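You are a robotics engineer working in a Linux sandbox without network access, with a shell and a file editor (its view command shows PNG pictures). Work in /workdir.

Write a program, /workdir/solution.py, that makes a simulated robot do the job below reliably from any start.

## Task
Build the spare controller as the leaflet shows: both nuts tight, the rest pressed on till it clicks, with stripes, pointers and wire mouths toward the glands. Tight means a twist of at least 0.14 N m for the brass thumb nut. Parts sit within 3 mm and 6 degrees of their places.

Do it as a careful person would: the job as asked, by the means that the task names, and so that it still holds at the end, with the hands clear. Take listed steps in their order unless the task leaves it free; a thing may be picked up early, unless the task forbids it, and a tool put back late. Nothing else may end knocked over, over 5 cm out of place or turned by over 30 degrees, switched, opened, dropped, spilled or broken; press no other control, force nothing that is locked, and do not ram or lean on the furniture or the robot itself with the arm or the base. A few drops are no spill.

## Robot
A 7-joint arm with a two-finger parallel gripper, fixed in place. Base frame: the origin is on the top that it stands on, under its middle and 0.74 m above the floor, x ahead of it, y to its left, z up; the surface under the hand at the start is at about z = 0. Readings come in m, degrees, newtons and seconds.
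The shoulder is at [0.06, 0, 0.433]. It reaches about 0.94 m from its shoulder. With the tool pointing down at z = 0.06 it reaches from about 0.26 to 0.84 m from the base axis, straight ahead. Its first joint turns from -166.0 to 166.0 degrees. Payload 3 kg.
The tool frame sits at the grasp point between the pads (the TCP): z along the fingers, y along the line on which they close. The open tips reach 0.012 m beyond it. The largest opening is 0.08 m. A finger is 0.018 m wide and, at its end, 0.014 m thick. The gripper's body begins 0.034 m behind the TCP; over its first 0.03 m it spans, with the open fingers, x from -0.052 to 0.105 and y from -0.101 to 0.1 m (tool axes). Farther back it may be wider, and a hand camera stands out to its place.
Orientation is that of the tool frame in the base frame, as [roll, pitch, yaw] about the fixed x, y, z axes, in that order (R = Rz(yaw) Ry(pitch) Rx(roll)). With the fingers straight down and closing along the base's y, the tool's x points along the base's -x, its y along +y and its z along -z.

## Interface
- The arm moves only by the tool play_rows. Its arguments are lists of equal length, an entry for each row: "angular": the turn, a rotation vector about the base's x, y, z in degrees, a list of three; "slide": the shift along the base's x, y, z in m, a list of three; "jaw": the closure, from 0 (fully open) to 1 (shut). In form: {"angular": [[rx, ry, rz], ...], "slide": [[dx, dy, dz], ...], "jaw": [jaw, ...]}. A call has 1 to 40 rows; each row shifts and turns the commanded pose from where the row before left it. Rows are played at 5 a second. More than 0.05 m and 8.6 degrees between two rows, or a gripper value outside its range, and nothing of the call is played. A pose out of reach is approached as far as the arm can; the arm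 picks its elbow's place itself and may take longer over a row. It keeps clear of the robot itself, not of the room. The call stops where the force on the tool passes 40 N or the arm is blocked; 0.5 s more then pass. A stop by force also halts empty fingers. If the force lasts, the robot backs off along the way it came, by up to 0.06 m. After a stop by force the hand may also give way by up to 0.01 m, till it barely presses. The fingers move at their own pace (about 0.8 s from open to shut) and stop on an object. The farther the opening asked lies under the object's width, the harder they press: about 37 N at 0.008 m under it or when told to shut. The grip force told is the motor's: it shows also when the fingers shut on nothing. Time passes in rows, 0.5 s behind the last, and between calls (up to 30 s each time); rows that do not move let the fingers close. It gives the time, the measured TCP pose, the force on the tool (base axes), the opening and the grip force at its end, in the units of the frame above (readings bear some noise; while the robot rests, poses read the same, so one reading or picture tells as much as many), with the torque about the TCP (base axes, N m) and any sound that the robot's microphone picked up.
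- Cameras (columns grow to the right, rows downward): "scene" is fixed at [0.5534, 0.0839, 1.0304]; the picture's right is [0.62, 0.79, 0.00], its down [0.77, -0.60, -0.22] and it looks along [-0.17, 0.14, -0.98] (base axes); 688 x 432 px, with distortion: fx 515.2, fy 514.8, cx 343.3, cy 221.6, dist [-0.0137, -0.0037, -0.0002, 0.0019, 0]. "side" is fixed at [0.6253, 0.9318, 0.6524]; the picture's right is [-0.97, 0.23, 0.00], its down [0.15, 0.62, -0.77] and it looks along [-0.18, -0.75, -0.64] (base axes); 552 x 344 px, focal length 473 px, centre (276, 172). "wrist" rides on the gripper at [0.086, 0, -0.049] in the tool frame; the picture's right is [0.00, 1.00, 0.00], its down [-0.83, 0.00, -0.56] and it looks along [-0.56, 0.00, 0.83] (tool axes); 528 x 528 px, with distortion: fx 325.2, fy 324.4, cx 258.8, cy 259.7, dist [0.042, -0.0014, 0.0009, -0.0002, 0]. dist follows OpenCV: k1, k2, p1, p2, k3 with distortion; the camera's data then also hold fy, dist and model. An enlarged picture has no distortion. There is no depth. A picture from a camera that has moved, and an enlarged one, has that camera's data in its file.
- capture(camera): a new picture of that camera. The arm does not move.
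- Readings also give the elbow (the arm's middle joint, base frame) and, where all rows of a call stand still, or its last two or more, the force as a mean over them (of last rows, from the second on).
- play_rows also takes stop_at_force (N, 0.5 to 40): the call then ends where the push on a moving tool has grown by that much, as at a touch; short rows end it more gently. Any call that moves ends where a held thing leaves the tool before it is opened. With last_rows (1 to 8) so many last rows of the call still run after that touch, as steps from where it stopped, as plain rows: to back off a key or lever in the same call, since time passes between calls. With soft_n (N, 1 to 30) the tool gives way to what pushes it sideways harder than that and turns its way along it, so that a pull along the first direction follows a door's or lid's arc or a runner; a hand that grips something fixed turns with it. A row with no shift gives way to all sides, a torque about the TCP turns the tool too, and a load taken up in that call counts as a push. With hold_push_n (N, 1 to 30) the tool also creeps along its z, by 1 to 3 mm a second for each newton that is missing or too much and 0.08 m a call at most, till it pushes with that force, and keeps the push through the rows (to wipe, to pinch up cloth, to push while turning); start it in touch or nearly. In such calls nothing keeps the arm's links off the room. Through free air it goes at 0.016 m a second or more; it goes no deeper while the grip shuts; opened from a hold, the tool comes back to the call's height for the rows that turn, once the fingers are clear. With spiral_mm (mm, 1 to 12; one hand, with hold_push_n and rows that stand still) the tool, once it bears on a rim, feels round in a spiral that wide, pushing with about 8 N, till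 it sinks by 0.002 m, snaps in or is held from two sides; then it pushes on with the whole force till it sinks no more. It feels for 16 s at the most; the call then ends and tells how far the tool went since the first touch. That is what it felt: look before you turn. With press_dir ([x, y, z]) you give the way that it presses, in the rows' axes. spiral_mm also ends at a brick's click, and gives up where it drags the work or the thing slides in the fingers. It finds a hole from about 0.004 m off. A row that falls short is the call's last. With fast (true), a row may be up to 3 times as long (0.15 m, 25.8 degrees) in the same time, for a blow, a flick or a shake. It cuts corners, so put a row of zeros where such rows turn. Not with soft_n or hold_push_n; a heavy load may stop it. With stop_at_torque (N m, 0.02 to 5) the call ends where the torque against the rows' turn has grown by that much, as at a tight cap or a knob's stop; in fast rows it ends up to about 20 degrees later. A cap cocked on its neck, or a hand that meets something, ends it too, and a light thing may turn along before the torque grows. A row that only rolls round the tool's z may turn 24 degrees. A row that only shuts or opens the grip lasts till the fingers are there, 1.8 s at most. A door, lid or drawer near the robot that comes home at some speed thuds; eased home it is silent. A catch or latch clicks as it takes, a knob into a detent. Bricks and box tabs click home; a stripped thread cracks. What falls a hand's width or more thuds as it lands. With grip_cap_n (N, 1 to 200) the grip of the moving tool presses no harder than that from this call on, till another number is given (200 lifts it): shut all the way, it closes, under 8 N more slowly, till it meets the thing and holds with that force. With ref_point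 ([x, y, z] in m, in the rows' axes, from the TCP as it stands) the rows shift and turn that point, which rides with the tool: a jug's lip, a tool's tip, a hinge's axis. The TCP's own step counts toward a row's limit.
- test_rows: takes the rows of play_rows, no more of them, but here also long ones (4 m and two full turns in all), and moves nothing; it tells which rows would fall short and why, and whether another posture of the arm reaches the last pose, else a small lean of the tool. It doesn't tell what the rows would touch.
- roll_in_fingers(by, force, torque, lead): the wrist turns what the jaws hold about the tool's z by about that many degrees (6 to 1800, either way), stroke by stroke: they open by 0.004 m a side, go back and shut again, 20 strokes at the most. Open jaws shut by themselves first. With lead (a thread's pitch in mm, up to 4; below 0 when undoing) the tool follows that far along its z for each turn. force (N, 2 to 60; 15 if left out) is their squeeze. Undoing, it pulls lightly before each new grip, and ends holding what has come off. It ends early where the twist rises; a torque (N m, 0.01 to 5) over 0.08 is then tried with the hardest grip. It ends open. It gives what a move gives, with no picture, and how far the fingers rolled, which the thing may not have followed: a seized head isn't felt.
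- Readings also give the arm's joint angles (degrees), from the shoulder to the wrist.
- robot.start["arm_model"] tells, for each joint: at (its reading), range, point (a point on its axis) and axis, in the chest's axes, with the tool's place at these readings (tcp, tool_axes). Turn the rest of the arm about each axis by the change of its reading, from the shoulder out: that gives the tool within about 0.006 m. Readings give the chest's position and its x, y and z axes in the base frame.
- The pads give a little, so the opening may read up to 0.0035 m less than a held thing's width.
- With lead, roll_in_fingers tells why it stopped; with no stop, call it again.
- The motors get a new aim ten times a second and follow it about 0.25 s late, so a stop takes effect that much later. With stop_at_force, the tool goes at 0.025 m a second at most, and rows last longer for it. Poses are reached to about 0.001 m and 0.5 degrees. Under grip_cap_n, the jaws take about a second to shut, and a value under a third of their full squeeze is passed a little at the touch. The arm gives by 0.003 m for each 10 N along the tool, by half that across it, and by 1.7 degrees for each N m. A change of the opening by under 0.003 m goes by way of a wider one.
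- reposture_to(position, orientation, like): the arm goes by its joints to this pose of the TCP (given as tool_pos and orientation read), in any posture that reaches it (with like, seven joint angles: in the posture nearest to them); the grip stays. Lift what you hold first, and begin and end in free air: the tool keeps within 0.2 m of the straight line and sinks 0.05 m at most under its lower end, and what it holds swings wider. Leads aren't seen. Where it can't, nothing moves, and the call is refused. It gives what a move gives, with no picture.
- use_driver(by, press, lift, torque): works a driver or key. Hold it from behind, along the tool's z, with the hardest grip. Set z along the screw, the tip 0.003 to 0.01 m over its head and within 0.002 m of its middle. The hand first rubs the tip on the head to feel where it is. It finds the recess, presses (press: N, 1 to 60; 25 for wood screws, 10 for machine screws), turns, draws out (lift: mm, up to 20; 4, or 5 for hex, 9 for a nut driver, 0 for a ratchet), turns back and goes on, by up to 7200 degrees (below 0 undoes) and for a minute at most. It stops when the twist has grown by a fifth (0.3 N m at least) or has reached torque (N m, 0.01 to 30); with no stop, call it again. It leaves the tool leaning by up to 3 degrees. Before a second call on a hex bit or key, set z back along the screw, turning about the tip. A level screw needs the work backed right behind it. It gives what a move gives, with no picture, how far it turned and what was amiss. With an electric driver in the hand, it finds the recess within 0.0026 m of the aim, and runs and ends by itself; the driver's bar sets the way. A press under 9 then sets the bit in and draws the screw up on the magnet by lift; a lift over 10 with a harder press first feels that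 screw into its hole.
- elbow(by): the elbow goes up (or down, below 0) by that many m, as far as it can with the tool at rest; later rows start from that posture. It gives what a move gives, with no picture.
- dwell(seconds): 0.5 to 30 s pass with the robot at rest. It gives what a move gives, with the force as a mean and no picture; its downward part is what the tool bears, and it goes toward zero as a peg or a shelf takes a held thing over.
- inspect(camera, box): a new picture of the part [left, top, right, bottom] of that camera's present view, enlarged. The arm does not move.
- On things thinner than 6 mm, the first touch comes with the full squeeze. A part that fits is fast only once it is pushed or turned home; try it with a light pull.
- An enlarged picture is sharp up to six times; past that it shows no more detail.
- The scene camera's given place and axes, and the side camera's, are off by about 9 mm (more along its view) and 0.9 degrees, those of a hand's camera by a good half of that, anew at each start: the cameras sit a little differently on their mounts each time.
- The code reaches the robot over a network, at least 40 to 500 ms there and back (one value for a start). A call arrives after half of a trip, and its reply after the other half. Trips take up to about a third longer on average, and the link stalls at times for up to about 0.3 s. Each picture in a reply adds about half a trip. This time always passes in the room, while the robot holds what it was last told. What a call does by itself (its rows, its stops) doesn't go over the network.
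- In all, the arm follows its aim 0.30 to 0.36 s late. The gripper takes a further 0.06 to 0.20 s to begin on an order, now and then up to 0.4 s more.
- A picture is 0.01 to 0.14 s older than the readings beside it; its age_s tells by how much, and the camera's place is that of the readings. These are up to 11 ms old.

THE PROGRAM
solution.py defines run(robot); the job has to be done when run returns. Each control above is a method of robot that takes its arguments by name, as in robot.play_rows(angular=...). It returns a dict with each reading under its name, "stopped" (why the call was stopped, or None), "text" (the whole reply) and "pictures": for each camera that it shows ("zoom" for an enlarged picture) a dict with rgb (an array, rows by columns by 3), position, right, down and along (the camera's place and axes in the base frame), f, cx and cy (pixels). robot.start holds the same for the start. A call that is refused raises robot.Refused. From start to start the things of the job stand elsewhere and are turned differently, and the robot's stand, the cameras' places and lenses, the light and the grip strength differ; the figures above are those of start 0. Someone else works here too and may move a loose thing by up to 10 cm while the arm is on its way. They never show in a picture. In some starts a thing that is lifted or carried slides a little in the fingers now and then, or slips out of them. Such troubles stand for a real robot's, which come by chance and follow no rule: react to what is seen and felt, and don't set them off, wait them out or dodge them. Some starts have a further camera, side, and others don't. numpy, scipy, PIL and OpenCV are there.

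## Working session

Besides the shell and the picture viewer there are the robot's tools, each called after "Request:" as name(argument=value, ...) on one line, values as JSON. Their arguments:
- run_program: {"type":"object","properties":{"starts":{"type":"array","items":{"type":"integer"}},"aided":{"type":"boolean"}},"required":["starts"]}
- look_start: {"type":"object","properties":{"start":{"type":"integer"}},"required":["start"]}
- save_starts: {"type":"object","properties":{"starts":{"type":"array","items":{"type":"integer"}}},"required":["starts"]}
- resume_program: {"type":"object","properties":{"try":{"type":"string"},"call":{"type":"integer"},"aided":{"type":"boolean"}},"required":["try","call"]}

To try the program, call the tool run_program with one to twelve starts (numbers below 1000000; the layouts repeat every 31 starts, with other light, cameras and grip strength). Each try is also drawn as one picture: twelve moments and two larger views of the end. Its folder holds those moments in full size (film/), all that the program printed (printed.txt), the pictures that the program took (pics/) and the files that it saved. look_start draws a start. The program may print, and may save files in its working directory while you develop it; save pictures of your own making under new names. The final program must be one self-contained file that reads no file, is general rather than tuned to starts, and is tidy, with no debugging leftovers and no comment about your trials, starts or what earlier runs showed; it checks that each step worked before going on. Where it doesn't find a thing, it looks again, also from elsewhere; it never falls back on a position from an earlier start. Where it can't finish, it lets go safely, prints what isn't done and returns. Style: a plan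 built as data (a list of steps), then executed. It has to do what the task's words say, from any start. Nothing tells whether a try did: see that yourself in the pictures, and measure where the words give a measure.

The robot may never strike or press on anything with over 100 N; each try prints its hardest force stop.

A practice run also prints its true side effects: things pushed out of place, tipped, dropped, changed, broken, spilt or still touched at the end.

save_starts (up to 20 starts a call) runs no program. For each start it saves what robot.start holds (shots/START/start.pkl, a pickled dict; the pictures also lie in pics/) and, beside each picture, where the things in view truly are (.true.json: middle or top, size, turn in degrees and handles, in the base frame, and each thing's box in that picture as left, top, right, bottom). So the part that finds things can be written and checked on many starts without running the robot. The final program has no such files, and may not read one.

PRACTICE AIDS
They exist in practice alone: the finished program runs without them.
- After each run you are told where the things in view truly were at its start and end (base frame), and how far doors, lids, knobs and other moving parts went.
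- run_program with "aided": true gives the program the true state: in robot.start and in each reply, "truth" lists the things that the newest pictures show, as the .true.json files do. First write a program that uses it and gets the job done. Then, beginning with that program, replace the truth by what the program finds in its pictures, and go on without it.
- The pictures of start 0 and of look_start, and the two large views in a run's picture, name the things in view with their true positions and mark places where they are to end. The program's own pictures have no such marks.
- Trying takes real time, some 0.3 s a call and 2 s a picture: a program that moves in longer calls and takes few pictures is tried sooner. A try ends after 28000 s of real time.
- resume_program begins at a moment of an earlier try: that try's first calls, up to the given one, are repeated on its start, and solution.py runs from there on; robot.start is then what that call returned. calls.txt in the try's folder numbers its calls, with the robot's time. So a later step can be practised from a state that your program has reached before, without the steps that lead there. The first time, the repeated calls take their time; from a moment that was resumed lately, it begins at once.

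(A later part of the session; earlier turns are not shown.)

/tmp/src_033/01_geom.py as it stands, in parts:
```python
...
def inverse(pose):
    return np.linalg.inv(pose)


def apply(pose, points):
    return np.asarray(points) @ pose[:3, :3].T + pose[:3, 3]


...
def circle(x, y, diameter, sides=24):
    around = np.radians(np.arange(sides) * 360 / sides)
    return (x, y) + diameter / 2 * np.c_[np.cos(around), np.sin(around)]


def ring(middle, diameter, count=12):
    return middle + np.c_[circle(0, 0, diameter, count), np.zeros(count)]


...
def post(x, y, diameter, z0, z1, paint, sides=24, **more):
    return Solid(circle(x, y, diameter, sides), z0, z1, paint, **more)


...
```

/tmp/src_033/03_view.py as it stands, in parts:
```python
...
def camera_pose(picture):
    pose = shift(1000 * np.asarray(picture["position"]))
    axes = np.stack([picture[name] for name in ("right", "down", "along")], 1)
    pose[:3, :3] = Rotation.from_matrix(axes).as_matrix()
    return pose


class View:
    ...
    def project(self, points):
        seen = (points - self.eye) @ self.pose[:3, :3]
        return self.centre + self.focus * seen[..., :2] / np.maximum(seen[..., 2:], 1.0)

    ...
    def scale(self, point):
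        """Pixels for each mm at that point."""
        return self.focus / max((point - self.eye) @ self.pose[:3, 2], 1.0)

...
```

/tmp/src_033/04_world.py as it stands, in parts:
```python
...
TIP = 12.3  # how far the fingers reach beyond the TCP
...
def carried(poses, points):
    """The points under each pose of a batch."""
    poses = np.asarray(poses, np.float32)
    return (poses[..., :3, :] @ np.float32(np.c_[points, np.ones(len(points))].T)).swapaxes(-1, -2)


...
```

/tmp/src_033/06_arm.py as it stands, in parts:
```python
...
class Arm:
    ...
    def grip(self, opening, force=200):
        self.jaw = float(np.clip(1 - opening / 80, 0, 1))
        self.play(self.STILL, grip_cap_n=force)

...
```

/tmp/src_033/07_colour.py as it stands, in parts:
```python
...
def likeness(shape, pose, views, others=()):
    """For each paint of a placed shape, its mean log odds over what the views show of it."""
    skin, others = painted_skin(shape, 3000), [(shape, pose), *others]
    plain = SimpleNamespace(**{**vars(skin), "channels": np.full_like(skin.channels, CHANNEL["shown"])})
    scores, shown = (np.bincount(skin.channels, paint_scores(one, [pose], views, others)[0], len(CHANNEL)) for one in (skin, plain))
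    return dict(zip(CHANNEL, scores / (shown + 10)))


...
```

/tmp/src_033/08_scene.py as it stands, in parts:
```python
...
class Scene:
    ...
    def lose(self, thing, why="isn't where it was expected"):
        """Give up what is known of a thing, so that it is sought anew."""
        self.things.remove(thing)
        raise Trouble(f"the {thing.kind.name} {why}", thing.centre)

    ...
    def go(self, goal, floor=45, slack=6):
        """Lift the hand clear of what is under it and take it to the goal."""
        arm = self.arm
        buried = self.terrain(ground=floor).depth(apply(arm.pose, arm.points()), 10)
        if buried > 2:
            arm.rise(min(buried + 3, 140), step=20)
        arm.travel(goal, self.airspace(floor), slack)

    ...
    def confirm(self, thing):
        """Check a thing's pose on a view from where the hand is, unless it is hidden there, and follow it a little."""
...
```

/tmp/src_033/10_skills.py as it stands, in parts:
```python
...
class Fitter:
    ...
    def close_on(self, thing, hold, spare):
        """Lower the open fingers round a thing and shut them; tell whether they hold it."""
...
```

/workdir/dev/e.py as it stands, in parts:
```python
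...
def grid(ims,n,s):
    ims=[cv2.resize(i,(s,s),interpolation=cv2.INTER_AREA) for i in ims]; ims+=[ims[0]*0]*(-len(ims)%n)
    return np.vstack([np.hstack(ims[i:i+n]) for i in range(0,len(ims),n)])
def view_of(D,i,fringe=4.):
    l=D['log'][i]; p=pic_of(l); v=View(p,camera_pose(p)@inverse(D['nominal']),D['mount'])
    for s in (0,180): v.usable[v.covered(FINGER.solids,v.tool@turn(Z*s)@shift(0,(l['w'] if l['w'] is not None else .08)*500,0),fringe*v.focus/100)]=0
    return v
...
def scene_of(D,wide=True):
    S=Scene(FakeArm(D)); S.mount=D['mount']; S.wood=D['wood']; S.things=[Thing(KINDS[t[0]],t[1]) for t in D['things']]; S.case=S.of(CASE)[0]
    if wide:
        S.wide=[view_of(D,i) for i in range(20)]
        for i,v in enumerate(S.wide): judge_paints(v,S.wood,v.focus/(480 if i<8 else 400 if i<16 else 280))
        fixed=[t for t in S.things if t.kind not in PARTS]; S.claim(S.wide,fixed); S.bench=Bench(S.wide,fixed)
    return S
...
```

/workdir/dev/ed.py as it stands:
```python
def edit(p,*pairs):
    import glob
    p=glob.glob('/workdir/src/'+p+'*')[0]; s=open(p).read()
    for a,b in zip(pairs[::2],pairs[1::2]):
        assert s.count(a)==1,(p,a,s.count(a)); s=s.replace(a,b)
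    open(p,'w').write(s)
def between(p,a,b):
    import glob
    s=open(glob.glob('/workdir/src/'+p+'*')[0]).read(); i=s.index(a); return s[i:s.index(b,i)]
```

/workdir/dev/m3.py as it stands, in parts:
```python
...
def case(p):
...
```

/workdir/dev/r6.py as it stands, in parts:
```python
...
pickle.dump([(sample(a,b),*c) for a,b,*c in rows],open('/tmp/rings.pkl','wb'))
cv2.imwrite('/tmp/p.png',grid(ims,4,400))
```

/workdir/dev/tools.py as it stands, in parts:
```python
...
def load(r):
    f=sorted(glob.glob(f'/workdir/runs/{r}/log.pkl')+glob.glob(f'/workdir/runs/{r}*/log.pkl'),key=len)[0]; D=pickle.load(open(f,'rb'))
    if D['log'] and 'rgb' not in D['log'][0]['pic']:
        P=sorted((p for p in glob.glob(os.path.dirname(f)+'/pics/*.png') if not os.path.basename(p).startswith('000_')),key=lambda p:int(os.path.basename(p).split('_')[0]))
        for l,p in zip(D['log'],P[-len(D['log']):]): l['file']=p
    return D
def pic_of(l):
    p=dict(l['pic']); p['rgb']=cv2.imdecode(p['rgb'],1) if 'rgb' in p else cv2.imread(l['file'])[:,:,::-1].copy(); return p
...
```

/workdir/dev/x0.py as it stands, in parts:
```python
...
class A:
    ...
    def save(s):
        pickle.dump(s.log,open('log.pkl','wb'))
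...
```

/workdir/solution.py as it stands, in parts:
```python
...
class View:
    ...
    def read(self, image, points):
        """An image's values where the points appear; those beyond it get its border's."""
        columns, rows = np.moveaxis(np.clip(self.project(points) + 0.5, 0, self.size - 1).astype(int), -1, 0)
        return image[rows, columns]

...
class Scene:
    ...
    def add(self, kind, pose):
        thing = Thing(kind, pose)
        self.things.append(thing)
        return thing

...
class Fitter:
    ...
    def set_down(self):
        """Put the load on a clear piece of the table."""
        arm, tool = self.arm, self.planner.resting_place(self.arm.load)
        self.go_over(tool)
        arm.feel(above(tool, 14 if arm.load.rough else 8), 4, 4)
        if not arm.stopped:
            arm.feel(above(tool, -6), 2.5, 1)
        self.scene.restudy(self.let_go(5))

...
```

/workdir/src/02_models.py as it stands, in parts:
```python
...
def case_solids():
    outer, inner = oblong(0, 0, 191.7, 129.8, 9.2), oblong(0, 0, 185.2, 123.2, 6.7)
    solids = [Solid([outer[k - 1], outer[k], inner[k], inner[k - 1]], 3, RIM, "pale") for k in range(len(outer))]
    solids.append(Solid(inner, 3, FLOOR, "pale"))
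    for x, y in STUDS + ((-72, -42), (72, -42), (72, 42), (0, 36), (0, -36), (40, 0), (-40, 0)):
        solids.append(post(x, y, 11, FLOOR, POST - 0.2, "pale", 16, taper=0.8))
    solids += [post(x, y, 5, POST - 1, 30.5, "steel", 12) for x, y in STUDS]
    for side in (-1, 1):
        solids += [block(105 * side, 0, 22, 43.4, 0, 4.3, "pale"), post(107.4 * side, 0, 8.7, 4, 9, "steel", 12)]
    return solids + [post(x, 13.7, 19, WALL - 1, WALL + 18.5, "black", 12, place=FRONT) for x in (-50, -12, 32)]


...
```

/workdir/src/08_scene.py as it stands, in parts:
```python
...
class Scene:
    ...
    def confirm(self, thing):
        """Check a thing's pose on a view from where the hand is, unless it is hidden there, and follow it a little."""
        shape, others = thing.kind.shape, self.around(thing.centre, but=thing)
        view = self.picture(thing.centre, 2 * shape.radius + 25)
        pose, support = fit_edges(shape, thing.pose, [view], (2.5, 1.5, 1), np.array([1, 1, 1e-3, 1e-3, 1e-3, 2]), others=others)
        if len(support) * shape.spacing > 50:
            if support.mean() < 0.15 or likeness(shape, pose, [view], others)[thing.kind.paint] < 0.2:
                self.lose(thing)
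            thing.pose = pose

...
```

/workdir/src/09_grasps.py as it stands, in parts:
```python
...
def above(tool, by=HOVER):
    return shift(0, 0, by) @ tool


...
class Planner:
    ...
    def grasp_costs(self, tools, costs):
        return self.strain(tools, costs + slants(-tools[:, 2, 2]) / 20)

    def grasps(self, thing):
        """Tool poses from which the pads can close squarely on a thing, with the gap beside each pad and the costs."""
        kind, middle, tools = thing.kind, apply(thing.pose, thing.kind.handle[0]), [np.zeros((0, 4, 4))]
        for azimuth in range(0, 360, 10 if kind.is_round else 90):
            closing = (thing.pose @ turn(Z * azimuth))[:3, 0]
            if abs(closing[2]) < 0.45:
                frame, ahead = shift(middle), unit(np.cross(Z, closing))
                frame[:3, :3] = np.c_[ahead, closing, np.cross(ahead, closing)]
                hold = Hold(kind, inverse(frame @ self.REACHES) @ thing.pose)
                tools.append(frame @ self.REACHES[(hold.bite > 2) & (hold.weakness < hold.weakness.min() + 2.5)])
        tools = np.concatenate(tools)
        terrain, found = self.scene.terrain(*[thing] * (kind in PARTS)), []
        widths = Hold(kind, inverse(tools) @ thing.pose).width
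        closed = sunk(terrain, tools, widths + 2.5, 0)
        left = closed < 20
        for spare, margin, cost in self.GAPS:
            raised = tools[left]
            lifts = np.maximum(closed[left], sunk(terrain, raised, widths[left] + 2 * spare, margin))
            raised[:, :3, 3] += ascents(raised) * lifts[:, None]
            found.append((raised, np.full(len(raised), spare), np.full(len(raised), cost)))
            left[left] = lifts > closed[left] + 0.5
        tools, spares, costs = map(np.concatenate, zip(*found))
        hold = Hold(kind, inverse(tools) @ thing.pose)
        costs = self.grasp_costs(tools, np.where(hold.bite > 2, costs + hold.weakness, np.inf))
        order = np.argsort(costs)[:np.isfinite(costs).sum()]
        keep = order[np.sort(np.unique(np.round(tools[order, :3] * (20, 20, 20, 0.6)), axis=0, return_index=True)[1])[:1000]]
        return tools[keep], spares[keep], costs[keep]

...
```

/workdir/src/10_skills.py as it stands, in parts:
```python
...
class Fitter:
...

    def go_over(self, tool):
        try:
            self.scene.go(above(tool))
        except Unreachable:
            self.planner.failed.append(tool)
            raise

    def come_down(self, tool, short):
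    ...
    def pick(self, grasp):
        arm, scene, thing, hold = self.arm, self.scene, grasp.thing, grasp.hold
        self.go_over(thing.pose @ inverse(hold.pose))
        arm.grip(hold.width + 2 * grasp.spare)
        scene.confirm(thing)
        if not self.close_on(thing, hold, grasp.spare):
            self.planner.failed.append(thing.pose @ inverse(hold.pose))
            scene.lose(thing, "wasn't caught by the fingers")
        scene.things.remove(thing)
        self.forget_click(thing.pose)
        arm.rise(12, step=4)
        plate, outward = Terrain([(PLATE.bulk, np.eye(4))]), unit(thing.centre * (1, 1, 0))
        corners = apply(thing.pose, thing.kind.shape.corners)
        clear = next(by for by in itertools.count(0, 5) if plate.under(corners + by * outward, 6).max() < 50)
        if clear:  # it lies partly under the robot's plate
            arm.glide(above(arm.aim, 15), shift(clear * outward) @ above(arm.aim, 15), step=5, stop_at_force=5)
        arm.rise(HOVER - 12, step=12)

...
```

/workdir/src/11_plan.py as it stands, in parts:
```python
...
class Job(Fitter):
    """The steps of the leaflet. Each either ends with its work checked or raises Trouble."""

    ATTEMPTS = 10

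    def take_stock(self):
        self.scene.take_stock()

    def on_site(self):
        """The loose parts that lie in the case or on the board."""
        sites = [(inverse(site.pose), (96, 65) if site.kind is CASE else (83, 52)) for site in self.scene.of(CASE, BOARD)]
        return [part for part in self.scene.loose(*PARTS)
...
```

```bash
cd /workdir; export OMP_NUM_THREADS=1; dev/sq 034_start121 "both knobs" | head -70; dev/show 034_start124 336 352; dev/show 034_start145 540 552;  dev/show 034_start126 438 447
```

```text
>> grasp knob [571. 384. 9.] 0.2 lean -0 w 16 bite 7.5 spare 6.0 
>> grasp knob [284. 410. 10.] 0.2 lean 0 w 16 bite 7.5 spare 6.0 
>> confirm knob [-0.2 -0.7 -0. 0. -0. -0.2] 0.52 2.0 err [-0.1 -1.5 0.6] yaw -1 tilt 0/0
>> both knobs: the knob has slipped out of the fingers
>> study black [282. 408. 15.] knob [285. 409. 9.] t0 err [-0.7 -0.4 0.1] yaw -1 tilt 0/0 like 1.60 sup 0.44
>> grasp knob [571. 384. 9.] 0.2 lean -0 w 16 bite 7.5 spare 6.0 
>> grasp knob [285. 409. 9.] 0.2 lean 0 w 16 bite 7.5 spare 6.0 
>> confirm knob [-0.1 0. 0. 0. 0. 0.9] 0.51 2.0 err [-0.8 -0.4 0.1] yaw -0 tilt 0/0
>> both knobs: the knob has slipped out of the fingers
>> study black [284. 405. 15.] knob [285. 407. 9.] t0 err [-0.3 -1. -0.1] yaw -1 tilt 0/0 like 2.01 sup 0.47
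>> grasp knob [571. 384. 9.] 0.2 lean -0 w 16 bite 7.5 spare 6.0 
>> grasp knob [285. 407. 9.] 0.2 lean 0 w 16 bite 7.5 spare 6.0 
>> confirm knob [ 0.3 0.1 0. -0. 0. -0.4] 0.53 2.01 err [-0. -0.8 -0.1] yaw -1 tilt 0/0
>> both knobs: the knob has slipped out of the fingers
>> study black [292. 408. 4.] knob [291. 407. 9.] t0 err [ 0. -0.6 0.4] yaw -2 tilt 0/0 like 1.61 sup 0.45
>> grasp knob [571. 384. 9.] 0.2 lean -0 w 16 bite 7.5 spare 6.0 
>> grasp knob [291. 407. 9.] 0.2 lean 0 w 16 bite 7.5 spare 6.0 
>> confirm knob [ 0. -0.4 -0. 0. -0. 0. ] 0.52 1.99 err [ 0.1 -1. 0.4] yaw -1 tilt 0/0
>> hold knob moved [ 0.1 -0.4 -0.1 0. -0.2 -2. ] 0.55 lean 0 err [ 1.1 -1.2 0.8] yaw 1 tilt 0/0
605 1450 press_in/enter 15 {s4} [576.2 313.4 46.3] t0 w14.8 sr 8: F
>> enter knob True [ 0.7 -0.9 6.4 0. -0.1 0. ]
606 1454 press_in 19 {s24} [576.6 313.8 40.4] t0 w14.8 heard: snap | sr 19: F
>> seated knob 2 True [-0.3 -0.3 0.3 0.7 -0.1 0.6] 0.51 1.42 err [-0.5 -0.7 0.3] yaw 2 tilt 1/0 click
>> grasp knob [571. 384. 9.] 0.2 lean -0 w 16 bite 7.5 spare 6.0 
>> confirm knob [ 0. -0.4 0. -0. -0. 0.6] 0.48 1.95 err [-0. -1. 0.2] yaw 0 tilt 0/0
>> hold knob moved [ 0.6 -0.3 -0.5 -0.1 1.5 0.6] 0.41 lean -1 err [1.2 1.2 1.4] yaw -1 tilt 1/0
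629 1502 press_in/enter 15 {s4} [546.1 320.4 51.2] t1 w14.7 sr 6: F
630 1505 press_in/enter 3 {SPIRAL 10 4} [547. 321.4 41.8] t1 w14.7 went: [0.0002, 0.0003, -0.0007] | heard: snap | SANK
>> enter knob True [ 1.5 1.8 0.7 0.2 -0.4 -0.1]
>> seated knob 2 True [-0.1 -0.2 0.6 0.5 -0.1 1.9] 0.53 1.25 err [-0.4 -0.7 0.7] yaw 1 tilt 0/0 click
336 816 pick 1 {g200} [347.9 113.4  77.2] t15 F[0.2, 0.2, -0.3] w33.6 
>> confirm capacitor [ 0.  -0.4  0.   0.   0.  -0.2] 0.37 1.46 err [0.7 0.3 0. ] yaw -0 tilt 90/90
338 819 pick/come_down 9 {s5} [348.6 113.1  47.6] t15 F[-1.0, -0.2, 0.8] w33.6 
>> settled [ 0.18  0.58  0.09 -0.02  0.04 -0.08]
339 822 pick 16 {s4} [348.  112.7  18.6] t15 F[-0.9, -0.2, 0.2] w33.6 
340 824 pick 1 {g200} [348.  112.7  18.4] t15 F[0.1, 0.2, -0.1] w20.5 
341 825 pick 3  [348.3 112.8  30.2] t15 F[0.8, 0.5, 0.2] w20.5 
342 827 pick 5  [348.4 113.3  77.9] t15 F[1.5, -0.1, -0.7] w20.5 
>> move swivel
344 833 go reposture_to  [464.9 132.9  87.1] t30 F[0.0, -0.8, 0.1] w20.5 
>> hold capacitor moved [ 0.   0.1 -0.7  0.1 -0.1  0.2] 0.47 lean 105 err [0.3 0.5 0.7] yaw -2 tilt 75/75
>> move swivel
346 838 swivel/come_down 16 {s5} [465.1 132.4  30.3] t30 F[0.2, -0.6, 1.2] w20.7 stopped in row 16: F
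>> both capacitors: something is under the hand
349 847 recover/set_down 14 {s4} [355.6 502.8  25.9] t15 F[0.0, 0.2, -0.8] w20.7 
350 850 recover/set_down 15 {s2.5} [355.1 502.7  18.4] t15 F[1.3, 0.2, 0.7] w20.7 stopped in row 9: F
541 1498 pick 1 {g200} [574.1 349.3  74. ] t0 F[-0.2, 0.7, -0.2] w28.0 
>> confirm knob [-0.5 -0.2  0.  -0.   0.   0.3] 0.45 0.94 err [-1.1 -0.5  0.2] yaw 0 tilt 0/0
543 1502 pick/come_down 9 {s5} [574.  349.3  44.5] t0 F[0.8, -0.3, 0.3] w28.0 
>> settled [-0.63 -0.12  0.64  0.22  0.02  0.11]
545 1508 pick 16 {s4} [574.6 350.2  14.9] t0 F[1.0, -0.4, -0.7] w28.0 
546 1509 pick 1 {g200} [574.6 350.2  14.8] t0 F[1.6, 0.3, 1.0] w0.0 
547 1511 pick 1 {g200} [574.6 350.2  14.8] t0 F[-0.3, 0.0, 0.9] w28.0 
>> both knobs: the knob wasn't caught by the fingers
>> study black [576. 353.  15.] None sup None
439 1138 pick 1 {g200} [205.  212.3  76.7] t12 F[-0.6, 1.1, 0.6] w44.5 
>> confirm fuse [ 0.   0.7  0.  -0.  -0.  -0.3] 0.56 2.09 err [0.6 0.5 0.5] yaw 0 tilt 90/89
441 1142 pick/come_down 9 {s5} [204.  212.2  45.4] t12 F[0.0, -0.3, -0.3] w44.5 
>> settled [-0.69 -0.28  1.   -0.26 -0.15 -0.04]
443 1147 pick 16 {s4} [204.2 213.6  15. ] t12 F[-0.6, 0.7, -0.1] w44.5 
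444 1150 pick 1 {g15} [204.2 213.6  14.8] t12 F[0.7, 0.9, -0.7] w0.0 
445 1152 pick 1 {g200} [204.2 213.6  14.8] t12 F[0.2, 0.4, 0.1] w43.9 
>> fuse: the fuse wasn't caught by the fingers
```

```bash
cd /workdir/dev; export OMP_NUM_THREADS=1; cat > t.py <<'EOF'
from e import *
D=load('034_start122'); S=scene_of(D,False); C=S.case.pose
ims=[]
for i,l in enumerate(D['log']):
    if l['n'] in (463,470,475,523,531,533,536):
        v=view_of(D,i); c=apply(C,(107.4,0,7)); px=v.project(c[None])[0]; s=v.scale(c); h=int(14*s)
        im=np.ascontiguousarray(pic_of(l)['rgb']); M=np.array([[250/h,0,250-px[0]*250/h],[0,250/h,250-px[1]*250/h]]); im=cv2.warpAffine(im,M,(500,500),flags=cv2.INTER_CUBIC)
        for z,col in ((9,(255,0,255)),(11,(0,255,255))):
            for p in v.project(apply(C,ring((107.4,0,z),8.7,24))): cv2.circle(im,tuple((M@np.r_[p,1]).astype(int).tolist()),2,col,-1)
        ims.append(im)
from PIL import Image; Image.fromarray(grid(ims,4,450)).save('/tmp/p.png')
l=[l for l in D['log'] if l['n']==463][0]; T=v.tool; v=view_of(D,D['log'].index(l)) if False else None
T=camera_pose(pic_of(l))@inverse(D['nominal']); T[:3,3]=(453.9,53.3,23.0)
print(apply(inverse(C)@T,[(x,y,TIP) for x in (-9,9) for y in (-31.2,-17.2,17.2,31.2)]).round(1))
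EOF
python3 t.py
```

```text
[[100.1  13.2  15.7]
 [110.5   4.1  13.5]
 [136.1 -18.2   8.1]
 [146.5 -27.3   6. ]
 [111.9  26.8  15.7]
 [122.3  17.7  13.6]
 [147.9  -4.7   8.2]
 [158.4 -13.7   6. ]]
```

View /tmp/p.png

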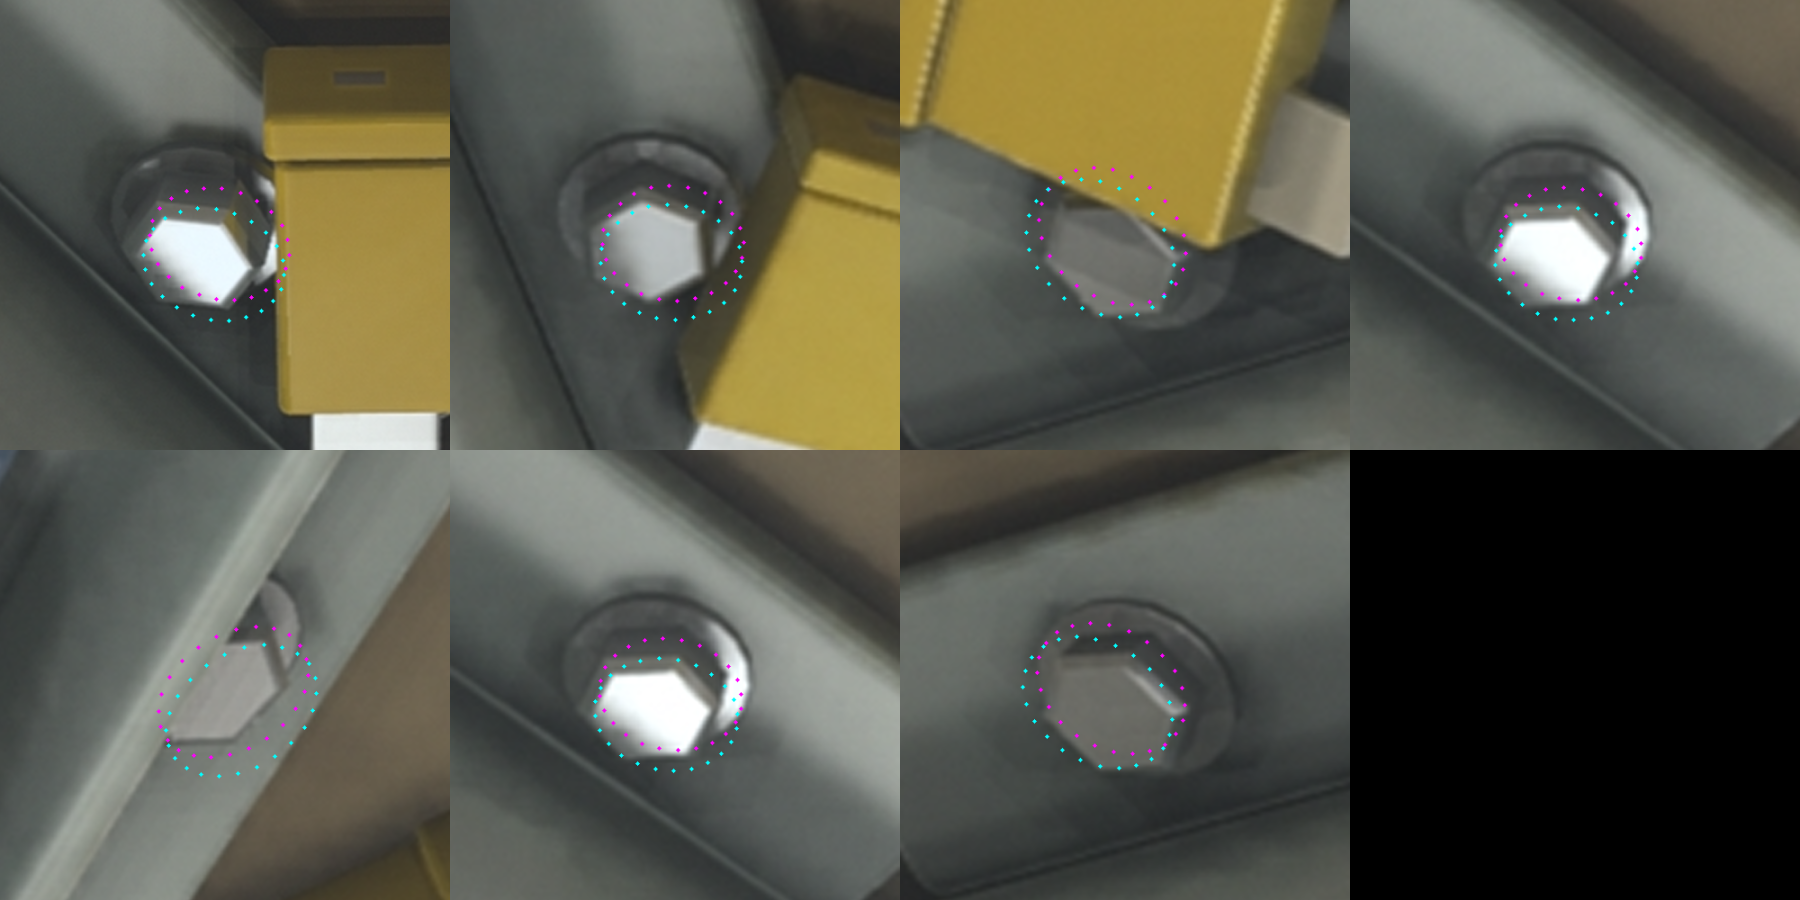

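```bash
cd /workdir; export OMP_NUM_THREADS=1; dev/show 034_start121 528 535; dev/show 034_start121 546 552;  dev/show 034_start145 547 575 | grep '>>'; dev/show 034_start126 430 470 | grep '>>'
```

```text
529 1288 pick/come_down 9 {s5} [281.9 406.2  45.1] t0 F[-0.1, 0.2, -0.2] w28.0 
>> settled [ 0.32  0.07  0.96 -0.06 -0.08 -0.12]
531 1293 pick 16 {s4} [283.  407.6  14.4] t0 F[-0.4, -0.5, 0.1] w28.0 
532 1295 pick 1 {g200} [283.1 407.6  14.3] t0 F[0.3, 0.2, 0.0] w14.5 
533 1296 pick 3  [282.7 407.3  26.7] t0 F[-0.3, -0.7, 0.2] w14.5 
534 1298 pick 4  [281.9 407.7  75. ] t0 F[1.0, 0.0, -0.6] w0.0 
>> both knobs: the knob has slipped out of the fingers
547 1329 pick/come_down 9 {s5} [283.5 406.8  45.8] t0 F[0.6, 0.2, -0.5] w27.9 
>> settled [ 0.05  0.55  0.88 -0.16  0.12 -0.14]
548 1333 pick 16 {s4} [284.4 406.1  15.7] t0 F[0.0, -0.4, -0.4] w27.9 
549 1334 pick 1 {g200} [284.4 406.   15.7] t0 F[0.4, 0.3, -0.1] w14.7 
550 1336 pick 3  [282.8 406.5  27.9] t0 F[0.1, 0.1, 0.3] w14.7 
551 1338 pick 4  [284.3 405.   75.6] t0 F[-0.1, 0.2, -0.2] w0.0 
>> both knobs: the knob has slipped out of the fingers
>> both knobs: the knob wasn't caught by the fingers
>> study black [576. 353.  15.] None sup None
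>> study black [628. 393.   4.] knob [628. 398.   9.] t0 err [-0.3 -0.3  0.2] yaw -0 tilt 0/0 like 1.49 sup 0.46
>> grasp knob [455. 405.   9.] 0.3 lean 0 w 16 bite 7.5 spare 6.0 
>> grasp knob [628. 398.   9.] 0.3 lean -0 w 16 bite 7.5 spare 6.0 
>> confirm knob [-0.3 -0.1  0.  -0.   0.   0.2] 0.46 1.01 err [-0.6 -0.4  0.2] yaw 0 tilt 0/0
>> settled [-0.3   0.14  0.18 -0.13 -0.06  0.09]
>> move seat
>> hold knob moved [ 0.9 -0.1 -0.4 -0.1  1.2  0.4] 0.41 lean -1 err [ 1.5 -1.2  0.9] yaw 1 tilt 1/0
>> move seat
>> seated relay 2 True [ 0.3  0.2  0.6 -0.6  0.2  0.5] 0.58 1.76 err [ 0.5 -0.3  0.2] yaw 1 tilt 1/1 click
>> STEP fuse 1132
>> grasp fuse [202. 211.   5.] 21.7 lean 78 w 22 bite 0.0 spare 11.0 ROUGH
>> confirm fuse [ 0.   0.7  0.  -0.  -0.  -0.3] 0.56 2.09 err [0.6 0.5 0.5] yaw 0 tilt 90/89
>> settled [-0.69 -0.28  1.   -0.26 -0.15 -0.04]
>> fuse: the fuse wasn't caught by the fingers
>> study yellow [202. 211.  15.] None sup None
>> study yellow [206. 293.   4.] fuse [204. 291.   5.] t90 err [0.8 0.  0.6] yaw 0 tilt 90/89 like 1.80 sup 0.46
>> grasp fuse [204. 291.   5.] 17.2 lean 120 w 29 bite 5.9 spare 6.0 
>> confirm fuse [ 0.7 -0.3 -0.  -0.  -0.  -0.1] 0.7 2.17 err [ 1.4 -0.3  0.6] yaw 0 tilt 90/89
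>> settled [ 0.51  0.43 -0.55 -0.1   0.14  0.24]
>> move table
```

```bash
cd /workdir/dev; export OMP_NUM_THREADS=1; cat > t2.py <<'EOF'
from ed import *
edit('08','''            if support.mean() < 0.15 or likeness(shape, pose, [view], others)[thing.kind.paint] < 0.2:
''','''            coloured = likeness(shape, pose, [view], others)[thing.kind.paint] > 0.2  # a gleam may hide its colour
            if support.mean() < (0.15 if coloured else 0.28):
''')
edit('10','''        arm, scene, thing, hold = self.arm, self.scene, grasp.thing, grasp.hold
        self.go_over(thing.pose @ inverse(hold.pose))
        arm.grip(hold.width + 2 * grasp.spare)
        scene.confirm(thing)
        if not self.close_on(thing, hold, grasp.spare):
            self.planner.failed.append(thing.pose @ inverse(hold.pose))
            scene.lose(thing, "wasn't caught by the fingers")
''','''        arm, scene, thing, hold = self.arm, self.scene, grasp.thing, grasp.hold
        with self.trying(thing.pose @ inverse(hold.pose)) as tool:
            scene.go(above(tool))
            arm.grip(hold.width + 2 * grasp.spare)
            scene.confirm(thing)
            if not self.close_on(thing, hold, grasp.spare):
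                scene.lose(thing, "wasn't caught by the fingers")
''',
'''    def go_over(self, tool):
        try:
            self.scene.go(above(tool))
        except Unreachable:
            self.planner.failed.append(tool)
            raise
''','''    @contextlib.contextmanager
    def trying(self, tool):
        """Have the planner shun a pose of the tool if trouble comes of it."""
        try:
            yield tool
        except Trouble:
            self.planner.failed.append(tool)
            raise

    def go_over(self, tool):
        with self.trying(tool):
            self.scene.go(above(tool))
''')
edit('09','''        costs = self.grasp_costs(tools, np.where(hold.bite > 2, costs + hold.weakness, np.inf))
''','''        grazing = np.maximum(0, 2.5 - carried(tools, [(-9, 0, TIP), (9, 0, TIP)])[..., 2].min(1))
        costs = self.grasp_costs(tools, np.where(hold.bite > 2, costs + hold.weakness + 0.2 * grazing, np.inf))
''')
edit('02','post(107.4 * side, 0, 8.7, 4, 9, "steel", 12)','post(107 * side, 0, 8.7, 4, 9.6, "steel", 12)')
edit('11','ATTEMPTS = 10','ATTEMPTS = 14')
EOF
python3 t2.py; cd ..; cat mk; cat src/01_geom.py src/03_view.py
```

```text
#!/bin/sh
cat src/*.py "$@" > solution.py
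import contextlib
import functools
import itertools
import re
from types import SimpleNamespace

import cv2
import numpy as np
from scipy.optimize import least_squares
from scipy.spatial.transform import Rotation

# ---------------------------------------------------------------- geometry
# Lengths are in mm and angles in degrees. A pose is a 4 x 4 matrix.

X, Y, Z = np.eye(3)


def unit(v):
    return v / np.maximum(np.linalg.norm(v, axis=-1, keepdims=True), 1e-12)


def shift(*xyz):
    pose = np.eye(4)
    pose[:3, 3] = np.hstack(xyz)
    return pose


def turn(rotvec):
    pose = np.eye(4)
    pose[:3, :3] = cv2.Rodrigues(np.radians(np.asarray(rotvec, float)))[0]
    return pose


def inverse(pose):
    return np.linalg.inv(pose)


def apply(pose, points):
    return np.asarray(points) @ pose[:3, :3].T + pose[:3, 3]


def nudged(pose, twist):
    """The pose shifted by twist[:3] and turned about its own origin by twist[3:]."""
    moved = turn(twist[3:]) @ pose
    moved[:3, 3] = pose[:3, 3] + twist[:3]
    return moved


def twist_between(a, b):
    """The twist with which nudged() takes pose a to pose b."""
    rotvec = Rotation.from_matrix(b[:3, :3] @ a[:3, :3].T).as_rotvec(degrees=True)
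    return np.r_[b[:3, 3] - a[:3, 3], rotvec]


def gap(a, b):
    """The distance and the angle between two poses."""
    twist = twist_between(a, b)
    return np.linalg.norm(twist[:3]), np.linalg.norm(twist[3:])


def angle(u, v):
    return np.degrees(np.arccos(np.clip(unit(u) @ unit(v), -1, 1)))


def heading(v):
    return np.degrees(np.arctan2(v[1], v[0]))


def flat(x, y, yaw, z=0.0):
    return shift(x, y, z) @ turn(Z * yaw)


class Solid:
    """A convex prism: an anticlockwise outline drawn from z0 to z1, then placed."""

    def __init__(self, outline, z0, z1, paint, place=None, taper=1.0, bevel=0.0):
        outline = np.asarray(outline, float)
        count, middle = len(outline), outline.mean(0)
        low = np.c_[outline, np.full(count, z0)]
        high = np.c_[middle + (outline - middle) * taper, np.full(count, z1)]
        self.corners = apply(np.eye(4) if place is None else place, np.r_[low, high])
        self.paint, self.bevel = paint, bevel
        self.shade = {"white": 1, "black": -1}.get(paint, 0) * (z1 - z0 < 0.1)  # of a mark against its face
        ring = [(i, (i + 1) % count) for i in range(count)]
        self.faces = [[i, j, j + count, i + count] for i, j in ring]
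        self.faces += [list(range(count))[::-1], list(range(count, 2 * count))]
        a, b, c = (self.corners[[face[k] for face in self.faces]] for k in range(3))
        self.normals = unit(np.cross(b - a, c - b))
        self.offsets = (self.normals * a).sum(1)
        # Each edge: its two corners, then the two faces that meet in it.
        self.edges = np.array([edge for i, j in ring for edge in (
            (i, j, i, count), (i + count, j + count, i, count + 1), (j, j + count, i, j))])


def oblong(x, y, width, depth, radius=0.0):
    signs = np.array([(1, 1), (-1, 1), (-1, -1), (1, -1)])
    corners = (x, y) + signs * (width / 2 - radius, depth / 2 - radius)
    if not radius:
        return corners
    arcs = np.radians(90 * np.arange(4)[:, None] + np.linspace(0, 90, 5))
    return (corners[:, None] + radius * np.stack([np.cos(arcs), np.sin(arcs)], -1)).reshape(-1, 2)


def circle(x, y, diameter, sides=24):
    around = np.radians(np.arange(sides) * 360 / sides)
    return (x, y) + diameter / 2 * np.c_[np.cos(around), np.sin(around)]


def ring(middle, diameter, count=12):
    return middle + np.c_[circle(0, 0, diameter, count), np.zeros(count)]


def block(x, y, width, depth, z0, z1, paint, **more):
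    return Solid(oblong(x, y, width, depth), z0, z1, paint, **more)


def post(x, y, diameter, z0, z1, paint, sides=24, **more):
    return Solid(circle(x, y, diameter, sides), z0, z1, paint, **more)


def mark(outline, z, paint, place=None):
    """A flat patch on a face."""
    return Solid(outline, z - 0.01, z + 0.03, paint, place)


class Shape:
    """A thing made of solids, with sample points on its edges and faces, that far apart."""

    def __init__(self, solids, spacing=1.0):
        self.solids, self.spacing = solids, spacing
        self.corners = np.concatenate([s.corners for s in solids])
        self.low, self.high = self.corners.min(0), self.corners.max(0)
        self.middle = (self.low + self.high) / 2
        self.radius = np.linalg.norm(self.corners - self.middle, axis=1).max()
        self.middles = np.array([s.corners.mean(0) for s in solids])
        self.radii = np.array([np.linalg.norm(s.corners - s.corners.mean(0), axis=1).max() for s in solids])

    def distance(self, points, most=1e3, paint=None):
        """A lower bound of each point's distance (in the shape's frame), told up to most."""
        distances = np.full(len(points), float(most))
        close = np.flatnonzero(np.abs(points - self.middle).max(1, initial=0) < self.radius + most)
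        points = points[close]
        for solid in self.solids:
            if paint in (None, solid.paint):
                boxed = (points > solid.corners.min(0) - most) & (points < solid.corners.max(0) + most)
                near = np.flatnonzero(boxed.all(1))
                outside = (points[near] @ solid.normals.T - solid.offsets).max(1)
                distances[close[near]] = np.minimum(distances[close[near]], outside)
        return distances

    def hides(self, points, eye):
        """Which of the points (in the shape's frame) it hides from the eye."""
        hidden, rays = np.zeros(len(points), bool), eye - points
        lengths, offs = np.linalg.norm(rays, axis=1), eye - self.middles
        passes = (offs ** 2).sum(1, keepdims=True) - (offs @ rays.T / lengths) ** 2 < self.radii[:, None] ** 2
        for solid, passing in zip(self.solids, passes):
            near = np.flatnonzero(passing & ~hidden)
            if len(near):
                room, rate = solid.offsets[:, None] - solid.normals @ points[near].T, solid.normals @ rays[near].T
                reached = room / np.where(np.abs(rate) < 1e-9, 1e-9, rate)
                enter = np.where(rate <= -1e-9, reached, 0).max(0)
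                leave = np.where(rate > -1e-9, reached, 1).min(0)
                hidden[near] = (leave - enter) * lengths[near] > 0.02
        return hidden

    def edges(self):
        """Samples along the edges, less those where two solids of one paint lie flush."""
        ends = np.concatenate([s.corners[s.edges[:, :2]] for s in self.solids])
        sides = np.concatenate([s.normals[s.edges[:, 2:]] for s in self.solids])
        owners = [s for s in self.solids for _ in s.edges]
        lengths = np.linalg.norm(ends[:, 1] - ends[:, 0], axis=1)
        sharp = (sides[:, 0] * sides[:, 1]).sum(1) < 0.8
        counts = np.diff(np.round(np.r_[0, np.cumsum(lengths * (lengths > 0.1))] / self.spacing)).astype(int)
        edge = np.repeat(np.arange(len(counts)), counts)
        part_way = np.concatenate([(np.arange(n) + 1) / (n + 1) for n in counts])
        points = ends[edge, 0] + (ends[edge, 1] - ends[edge, 0]) * part_way[:, None]
        paints = np.array([s.paint for s in owners])[edge]
        keep = np.ones(len(edge), bool)
        for paint in set(paints):
            own = np.flatnonzero((paints == paint) & sharp[edge])
            a, b = 0.3 * sides[edge[own]].transpose(1, 0, 2)
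            before, behind, beyond = (self.distance(points[own] + by, 1, paint) < 0 for by in (a - b, b - a, a + b))
            keep[own] = ~((before != behind) & ~beyond)
        edge = edge[keep]
        return SimpleNamespace(points=points[keep], tangents=unit(ends[edge, 1] - ends[edge, 0]), sides=sides[edge],
                               sharp=sharp[edge], bevels=np.array([s.bevel for s in owners])[edge],
                               shades=np.array([s.shade for s in owners])[edge])

    def edges_seen(self, eye):
        """The visible edge samples: their places, tangents, ways outward across the view and shades."""
        edges = self.edges
        sight = unit(eye - edges.points)
        facing = np.einsum("nkj,nj->nk", edges.sides, sight) > 0
        outline = facing[:, 0] != facing[:, 1]
        across = np.cross(edges.tangents, sight)
        seen = (outline | facing.all(1) & edges.sharp) & (np.linalg.norm(across, axis=1) > 0.25)
        points, outward, across = edges.points[seen], edges.sides[seen].sum(1), unit(across[seen])
        sideways = np.where(edges.shades[seen, None], edges.sides[seen, 0], outward)
        across *= np.where((across * sideways).sum(1) < 0, -1, 1)[:, None]
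        clear = ~self.hides(points + 0.12 * unit(outward), eye)
        rounding = np.where(outline[seen, None], across, unit(outward)) - outward
        points = points + (edges.bevels * edges.sharp)[seen, None] * rounding
        return points[clear], edges.tangents[seen][clear], across[clear], edges.shades[seen][clear]

    @functools.cache
    def skin(self, spacing):
        """Samples spread evenly over the open faces, with their normals and paints."""
        fans = [(s.corners[[face[0], b, c]], normal, s.paint) for s in self.solids
                for face, normal in zip(s.faces, s.normals) for b, c in zip(face[1:], face[2:])]
        corners, normals, paints = map(np.array, zip(*fans))
        areas = np.linalg.norm(np.cross(corners[:, 1] - corners[:, 0], corners[:, 2] - corners[:, 0]), axis=1) / 2
        fan = np.searchsorted(np.cumsum(areas), np.arange(0.5 * spacing ** 2, areas.sum(), spacing ** 2))
        shares = np.arange(1, len(fan) + 1)[:, None] * (0.7548777, 0.5698403) % 1
        shares = np.where(shares.sum(1, keepdims=True) > 1, 1 - shares, shares)
        points = corners[fan, 0] + np.einsum("nk,nkj->nj", shares, corners[fan, 1:] - corners[fan, :1])
        free = self.distance(points + 0.015 * normals[fan], 1) > 0
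        return SimpleNamespace(points=points[free], normals=normals[fan][free], paints=paints[fan][free])


# ---------------------------------------------------------------- pictures and edge fitting

def camera_pose(picture):
    pose = shift(1000 * np.asarray(picture["position"]))
    axes = np.stack([picture[name] for name in ("right", "down", "along")], 1)
    pose[:3, :3] = Rotation.from_matrix(axes).as_matrix()
    return pose


class View:
    """One picture without distortion, taken from that tool pose by a camera on that mount."""

    def __init__(self, picture, tool, mount):
        self.rgb, self.focus = picture["rgb"], float(picture["f"])
        self.centre = np.array([picture["cx"], picture["cy"]], float)
        self.size = np.array(self.rgb.shape[1::-1])
        self.usable = np.full(self.rgb.shape[:2], 255, np.uint8)
        self.lens = np.array([[self.focus, 0, self.centre[0]], [0, self.focus, self.centre[1]], Z])
        if "dist" in picture:
            real = self.lens.copy()
            real[1, 1] = picture.get("fy", self.focus)
            self.rgb, self.usable = (cv2.undistort(image, real, np.asarray(picture["dist"], float), None, self.lens)
                                     for image in (self.rgb, self.usable))
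        self.usable = cv2.erode(self.usable // 255, np.ones((7, 7), np.uint8), borderValue=0)
        self.tool, self.pose = tool, tool @ mount
        self.paint_odds = self.range = None

    @property
    def eye(self):
        return self.pose[:3, 3]

    def project(self, points):
        seen = (points - self.eye) @ self.pose[:3, :3]
        return self.centre + self.focus * seen[..., :2] / np.maximum(seen[..., 2:], 1.0)

    def rays(self, pixels):
        pixels = (np.asarray(pixels, float) - self.centre) / self.focus
        return unit(np.concatenate([pixels, np.ones_like(pixels[..., :1])], -1) @ self.pose[:3, :3].T)

    def on_level(self, pixels, z):
        rays = self.rays(pixels)
        return self.eye + rays * (z - self.eye[2]) / np.minimum(rays[..., 2:], -1e-3)

    def read(self, image, points):
        """An image's values where the points appear; those beyond it get its border's."""
        columns, rows = np.moveaxis(np.clip(self.project(points) + 0.5, 0, self.size - 1).astype(int), -1, 0)
        return image[rows, columns]

    def shows(self, points):
        return self.read(self.usable, points) > 0

    def covered(self, solids, pose, grown=0):
        """The pixels that these solids cover, and so many more around them."""
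        mask = np.zeros_like(self.usable)
        for solid in solids:
            corners = apply(pose, solid.corners)
            if ((corners - self.eye) @ self.pose[:3, 2]).max() > 0:
                outline = np.clip(self.project(corners), -2e4, 2e4).round().astype(np.int32)
                cv2.fillConvexPoly(mask, cv2.convexHull(outline), 1)
        return cv2.dilate(mask, np.ones((2 * round(grown) + 1,) * 2, np.uint8)) > 0

    def scale(self, point):
        """Pixels for each mm at that point."""
        return self.focus / max((point - self.eye) @ self.pose[:3, 2], 1.0)

    def blurred(self, sigma):
        return self.blur_level(max(0, round(2 * np.log2(max(sigma, 0.1) / 0.7))))

    @functools.lru_cache(12)
    def blur_level(self, level):
        return cv2.GaussianBlur(self.rgb.astype(np.float32), (0, 0), 0.7 * 2 ** (level / 2))


def sample(image, pixels):
    """The image's values at a two-dimensional array of pixel places."""
    return cv2.remap(image, pixels.astype(np.float32), None, cv2.INTER_LINEAR, borderMode=cv2.BORDER_REPLICATE)


CONTRASTS = np.array([[0.58, 2, 0], [0.58, -2, 2], [0.58, 0, -2]])  # a change of hue counts more than a shadow


class EdgeSearch:
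    """The colour steps that a view shows beside the edges of a placed shape."""

    def __init__(self, view, shape, pose, reach, others=()):
        self.view = view
        points, tangents, across, shades = shape.edges_seen(apply(inverse(pose), view.eye))
        world = apply(pose, points)
        keep = view.shows(world)
        for other, place in others:
            back = inverse(place)
            keep &= ~other.hides(apply(back, world), apply(back, view.eye))
        self.points, world = points[keep], world[keep]
        self.across = across[keep] @ pose[:3, :3].T
        self.levels, self.strength = np.zeros((2, len(world), 1))
        if not len(world):
            return
        scale = view.scale(world.mean(0))
        step = max(reach / 12, 0.7 / scale)
        count = int(np.ceil(reach / step)) + 2
        steps = step * np.arange(-count, count + 1)
        line = world[:, None] + self.across[:, None] * steps[:, None]
        along = (tangents[keep] @ pose[:3, :3].T)[:, None] * max(0.3, 1.5 / scale)
        image = view.blurred(0.6 * step * scale)
        colours = sum(sample(image, view.project(line + k * along)) for k in (-1, 0, 1)) / 3
        rise = np.linalg.norm((colours[:, 2:] - colours[:, :-2]) @ CONTRASTS, axis=2)
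        contrast = (rise / (colours[:, 1:-1].mean(2) + 40))[:, 1:-1]
        before, here, after = rise[:, :-2], rise[:, 1:-1], rise[:, 2:]
        peak = (here > before) & (here >= after) & view.shows(line[:, 2:-2])
        peak &= (colours[:, 3:-1] - colours[:, 1:-3]).sum(2) * shades[keep, None] <= 0
        fraction = 0.5 * (before - after) / np.minimum(before - 2 * here + after, -1e-6)
        self.strength = peak * contrast ** 2 / (contrast ** 2 + 0.07 ** 2)
        self.strength *= np.sqrt(contrast / (contrast + 0.3))
        self.levels = (world * self.across).sum(1)[:, None] + steps[2:-2] + step * fraction * peak

    def match(self, world, width):
        """For each sample at its present place: the way to the best step, and its weight."""
        misses = self.levels - (world * self.across).sum(1)[:, None]
        weights = self.strength / (1 + (misses / width) ** 2) ** 2
        best = np.arange(len(world)), weights.argmax(1)
        return misses[best], weights[best]

    def slopes(self, world, origin):
        """How the samples move across their edges under a twist about the origin."""
        return np.c_[self.across, np.radians(np.cross(world - origin, self.across))]


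def fit_edges(shape, pose, views, reaches, spread=(5, 5, 5, 20, 20, 20), axes=None, others=()):
    """Refine a pose on the views' edges, within the spread (along the axes) of the guess.

    Each view may be shifted a little against the rest. Returns the pose and each edge sample's support."""
    axes = np.kron(np.eye(2), np.eye(3) if axes is None else axes)
    prior = axes @ np.diag(np.asarray(spread, float) ** -2) @ axes.T
    guess, supports, offsets = pose, [], np.zeros((len(views), 3))
    for reach in reaches:
        searches = [EdgeSearch(view, shape, shift(by) @ pose, reach, others) for view, by in zip(views, offsets)]
        for width in reach * np.array([0.8, 0.6, 0.45, 0.35, 0.3]):
            stiffness = np.repeat([0.03 * len(search.points) / width ** 2 + 10 for search in searches], 3)
            normal = np.diag(np.r_[np.zeros(6), stiffness])
            normal[:6, :6] = prior
            pull, supports = np.r_[prior @ twist_between(pose, guess), -stiffness * offsets.ravel()], []
            for search, by, own in zip(searches, offsets, np.eye(len(views))):
                world = apply(pose, search.points) + by
                misses, weights = search.match(world, width)
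                slopes = np.c_[search.slopes(world, pose[:3, 3]), np.kron(own, search.across)]
                normal += slopes.T * weights @ slopes / width ** 2
                pull += slopes.T @ (weights * misses) / width ** 2
                supports.append(weights)
            step = np.linalg.solve(normal, pull)
            pose, offsets = nudged(pose, step[:6]), offsets + step[6:].reshape(-1, 3)
    return pose, np.concatenate([[0.0], *supports])


def fit_mount(shape, pose, views, mount, nominal, reaches, spread):
    """Refine the hand camera's mount together with the pose of a thing that all views show."""
    prior, guess, support = np.diag(np.r_[spread, [8] * 3, [1] * 3].astype(float) ** -2), pose, 0.0
    for reach in reaches:
        searches = [EdgeSearch(view, shape, pose, reach) for view in views]
        for width in reach * np.array([0.8, 0.6, 0.45, 0.35, 0.3]):
            normal, supports = prior.copy(), []
            pull = prior @ np.r_[twist_between(pose, guess), twist_between(mount, nominal)]
            for search in searches:
                view = search.view
                world = apply(view.pose @ inverse(view.tool @ mount) @ pose, search.points)
                misses, weights = search.match(world, width)
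                slopes = np.c_[search.slopes(world, pose[:3, 3]),
                               -search.slopes(world, view.eye) @ np.kron(np.eye(2), view.tool[:3, :3])]
                normal += slopes.T * weights @ slopes / width ** 2
                pull += slopes.T @ (weights * misses) / width ** 2
                supports.append(weights)
            step = np.linalg.solve(normal, pull)
            pose, mount = nudged(pose, step[:6]), nudged(mount, step[6:])
        support = np.concatenate(supports).mean()
        for view in views:
            view.pose = view.tool @ mount
    return pose, mount, support
```

```bash
cd /workdir/dev; export OMP_NUM_THREADS=1; cat > t2.py <<'EOF'
from ed import *
edit('10','''    def trying(self, tool):
        """Have the planner shun a pose of the tool if trouble comes of it."""
        try:
            yield tool
        except Trouble:
            self.planner.failed.append(tool)
            raise

    def go_over(self, tool):
        with self.trying(tool):
            self.scene.go(above(tool))
''','''    def trying(self, tool, trouble=Trouble):
        """Have the planner shun a pose of the tool if that sort of trouble comes of it."""
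        count = len(self.planner.failed)
        try:
            yield tool
        except trouble:
            self.planner.failed[count:] = [tool]
            raise

    def go_over(self, tool):
        with self.trying(tool, Unreachable):
            self.scene.go(above(tool))
''','''            scene.go(above(tool))
            arm.grip(hold.width''','''            self.go_over(tool)
            arm.grip(hold.width''')
EOF
python3 t2.py; cd ..; ./mk; python3 - <<'EOF'
import ast,re,collections
s=open('solution.py').read(); t=ast.parse(s)
names=collections.Counter(re.findall(r'[A-Za-z_][A-Za-z_0-9]*',s))
defs=set()
for n in ast.walk(t):
    if isinstance(n,(ast.FunctionDef,ast.ClassDef)): defs.add(n.name)
    if isinstance(n,ast.Name) and isinstance(n.ctx,ast.Store): defs.add(n.id)
    if isinstance(n,ast.Attribute) and isinstance(n.ctx,ast.Store): defs.add(n.attr)
    if isinstance(n,ast.arg): defs.add(n.arg)
print('once',[d for d in defs if names[d]==1])
for f in ast.walk(t):
    if isinstance(f,ast.FunctionDef):
        st={n.id for n in ast.walk(f) if isinstance(n,ast.Name) and isinstance(n.ctx,ast.Store)}|{a.arg for a in f.args.args}
        ld={n.id for n in ast.walk(f) if isinstance(n,ast.Name) and isinstance(n.ctx,ast.Load)}
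        u=st-ld-{'_','self'}
        if u: print(f.name,u)
attrs={n.attr for n in ast.walk(t) if isinstance(n,ast.Attribute) and isinstance(n.ctx,ast.Store)}-{n.attr for n in ast.walk(t) if isinstance(n,ast.Attribute) and isinstance(n.ctx,ast.Load)}
print(attrs)
L=s.split('\n'); print(len(L),max(map(len,L)),sum(len(l)>120 for l in L),sum(len(l)>130 for l in L))
EOF
./mk dev/hook.py /tmp/x.py; cat /tmp/x.py; cd dev; for l in 0 30; do timeout 500 python3 fake.py $l > /tmp/f$l.txt 2>&1 & done; wait; cat /tmp/f0.txt /tmp/f30.txt; nproc
```

```text
once []
peaks {'total'}
{'place'}
2281 143 47 10
Job.ATTEMPTS=6; LIMIT=2800
== layout 0
   HIT load short holder -4.4 pick/pick/rise/glide/play
   HIT hand circuit board -0.9 press_in/enter/feel/glide/play
   | 3-way r591 c0 t0 l0 TABLE | relay r558 c0 t0 l90 TABLE | circu r665 c0 t0 l0 | thumb r760 c1 t0 l0 | thumb r529 c1 t0 l0 | capac r404 c3 t3 l90 sw | capac r366 c9 t6 l90 sw HOLDER | capac r465 c0 t0 l0 | relay r515 c2 t0 l90 sw | fuse r351 c8 t0 l89 sw | 2-way r259 c5 t45 l45 sw | 3-way r457 c0 t0 l0 | 4-way r464 c1 t0 l0 | knob r674 c0 t0 l0 | knob r538 c0 t0 l0
   done sim 911 calls 354 cpu 56 305 MB
== layout 30
   lacking long holder
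   lacking short holder
   HIT load relay -7.9 pick/pick/rise/glide/play
   HIT load fuse -3.6 pick/pick/rise/glide/play
   HIT load long holder -4.0 pick/pick/rise/glide/play
   HIT load short holder -2.3 pick/pick/rise/glide/play
   HIT hand circuit board -0.9 press_in/enter/feel/glide/play
   | knob r438 c0 t0 l0 TABLE | 2-way r472 c1 t0 l0 TABLE | relay r481 c2 t0 l90 TABLE | fuse r477 c1 t0 l-87 TABLE | circu r353 c1 t0 l0 | thumb r598 c1 t0 l0 | thumb r544 c1 t0 l0 | capac r694 c2 t3 l90 sw | capac r565 c5 t21 l105 sw | relay r446 c2 t0 l90 sw | fuse r598 c6 t0 l90 sw | 2-way r494 c0 t0 l0 | 3-way r623 c0 t0 l0 | 4-way r745 c0 t0 l0 | knob r632 c0 t0 l-0 | knob r236 c18 t45 l45 TABLE | knob r524 c0 t0 l0
   done sim 984 calls 384 cpu 65 319 MB
1
```

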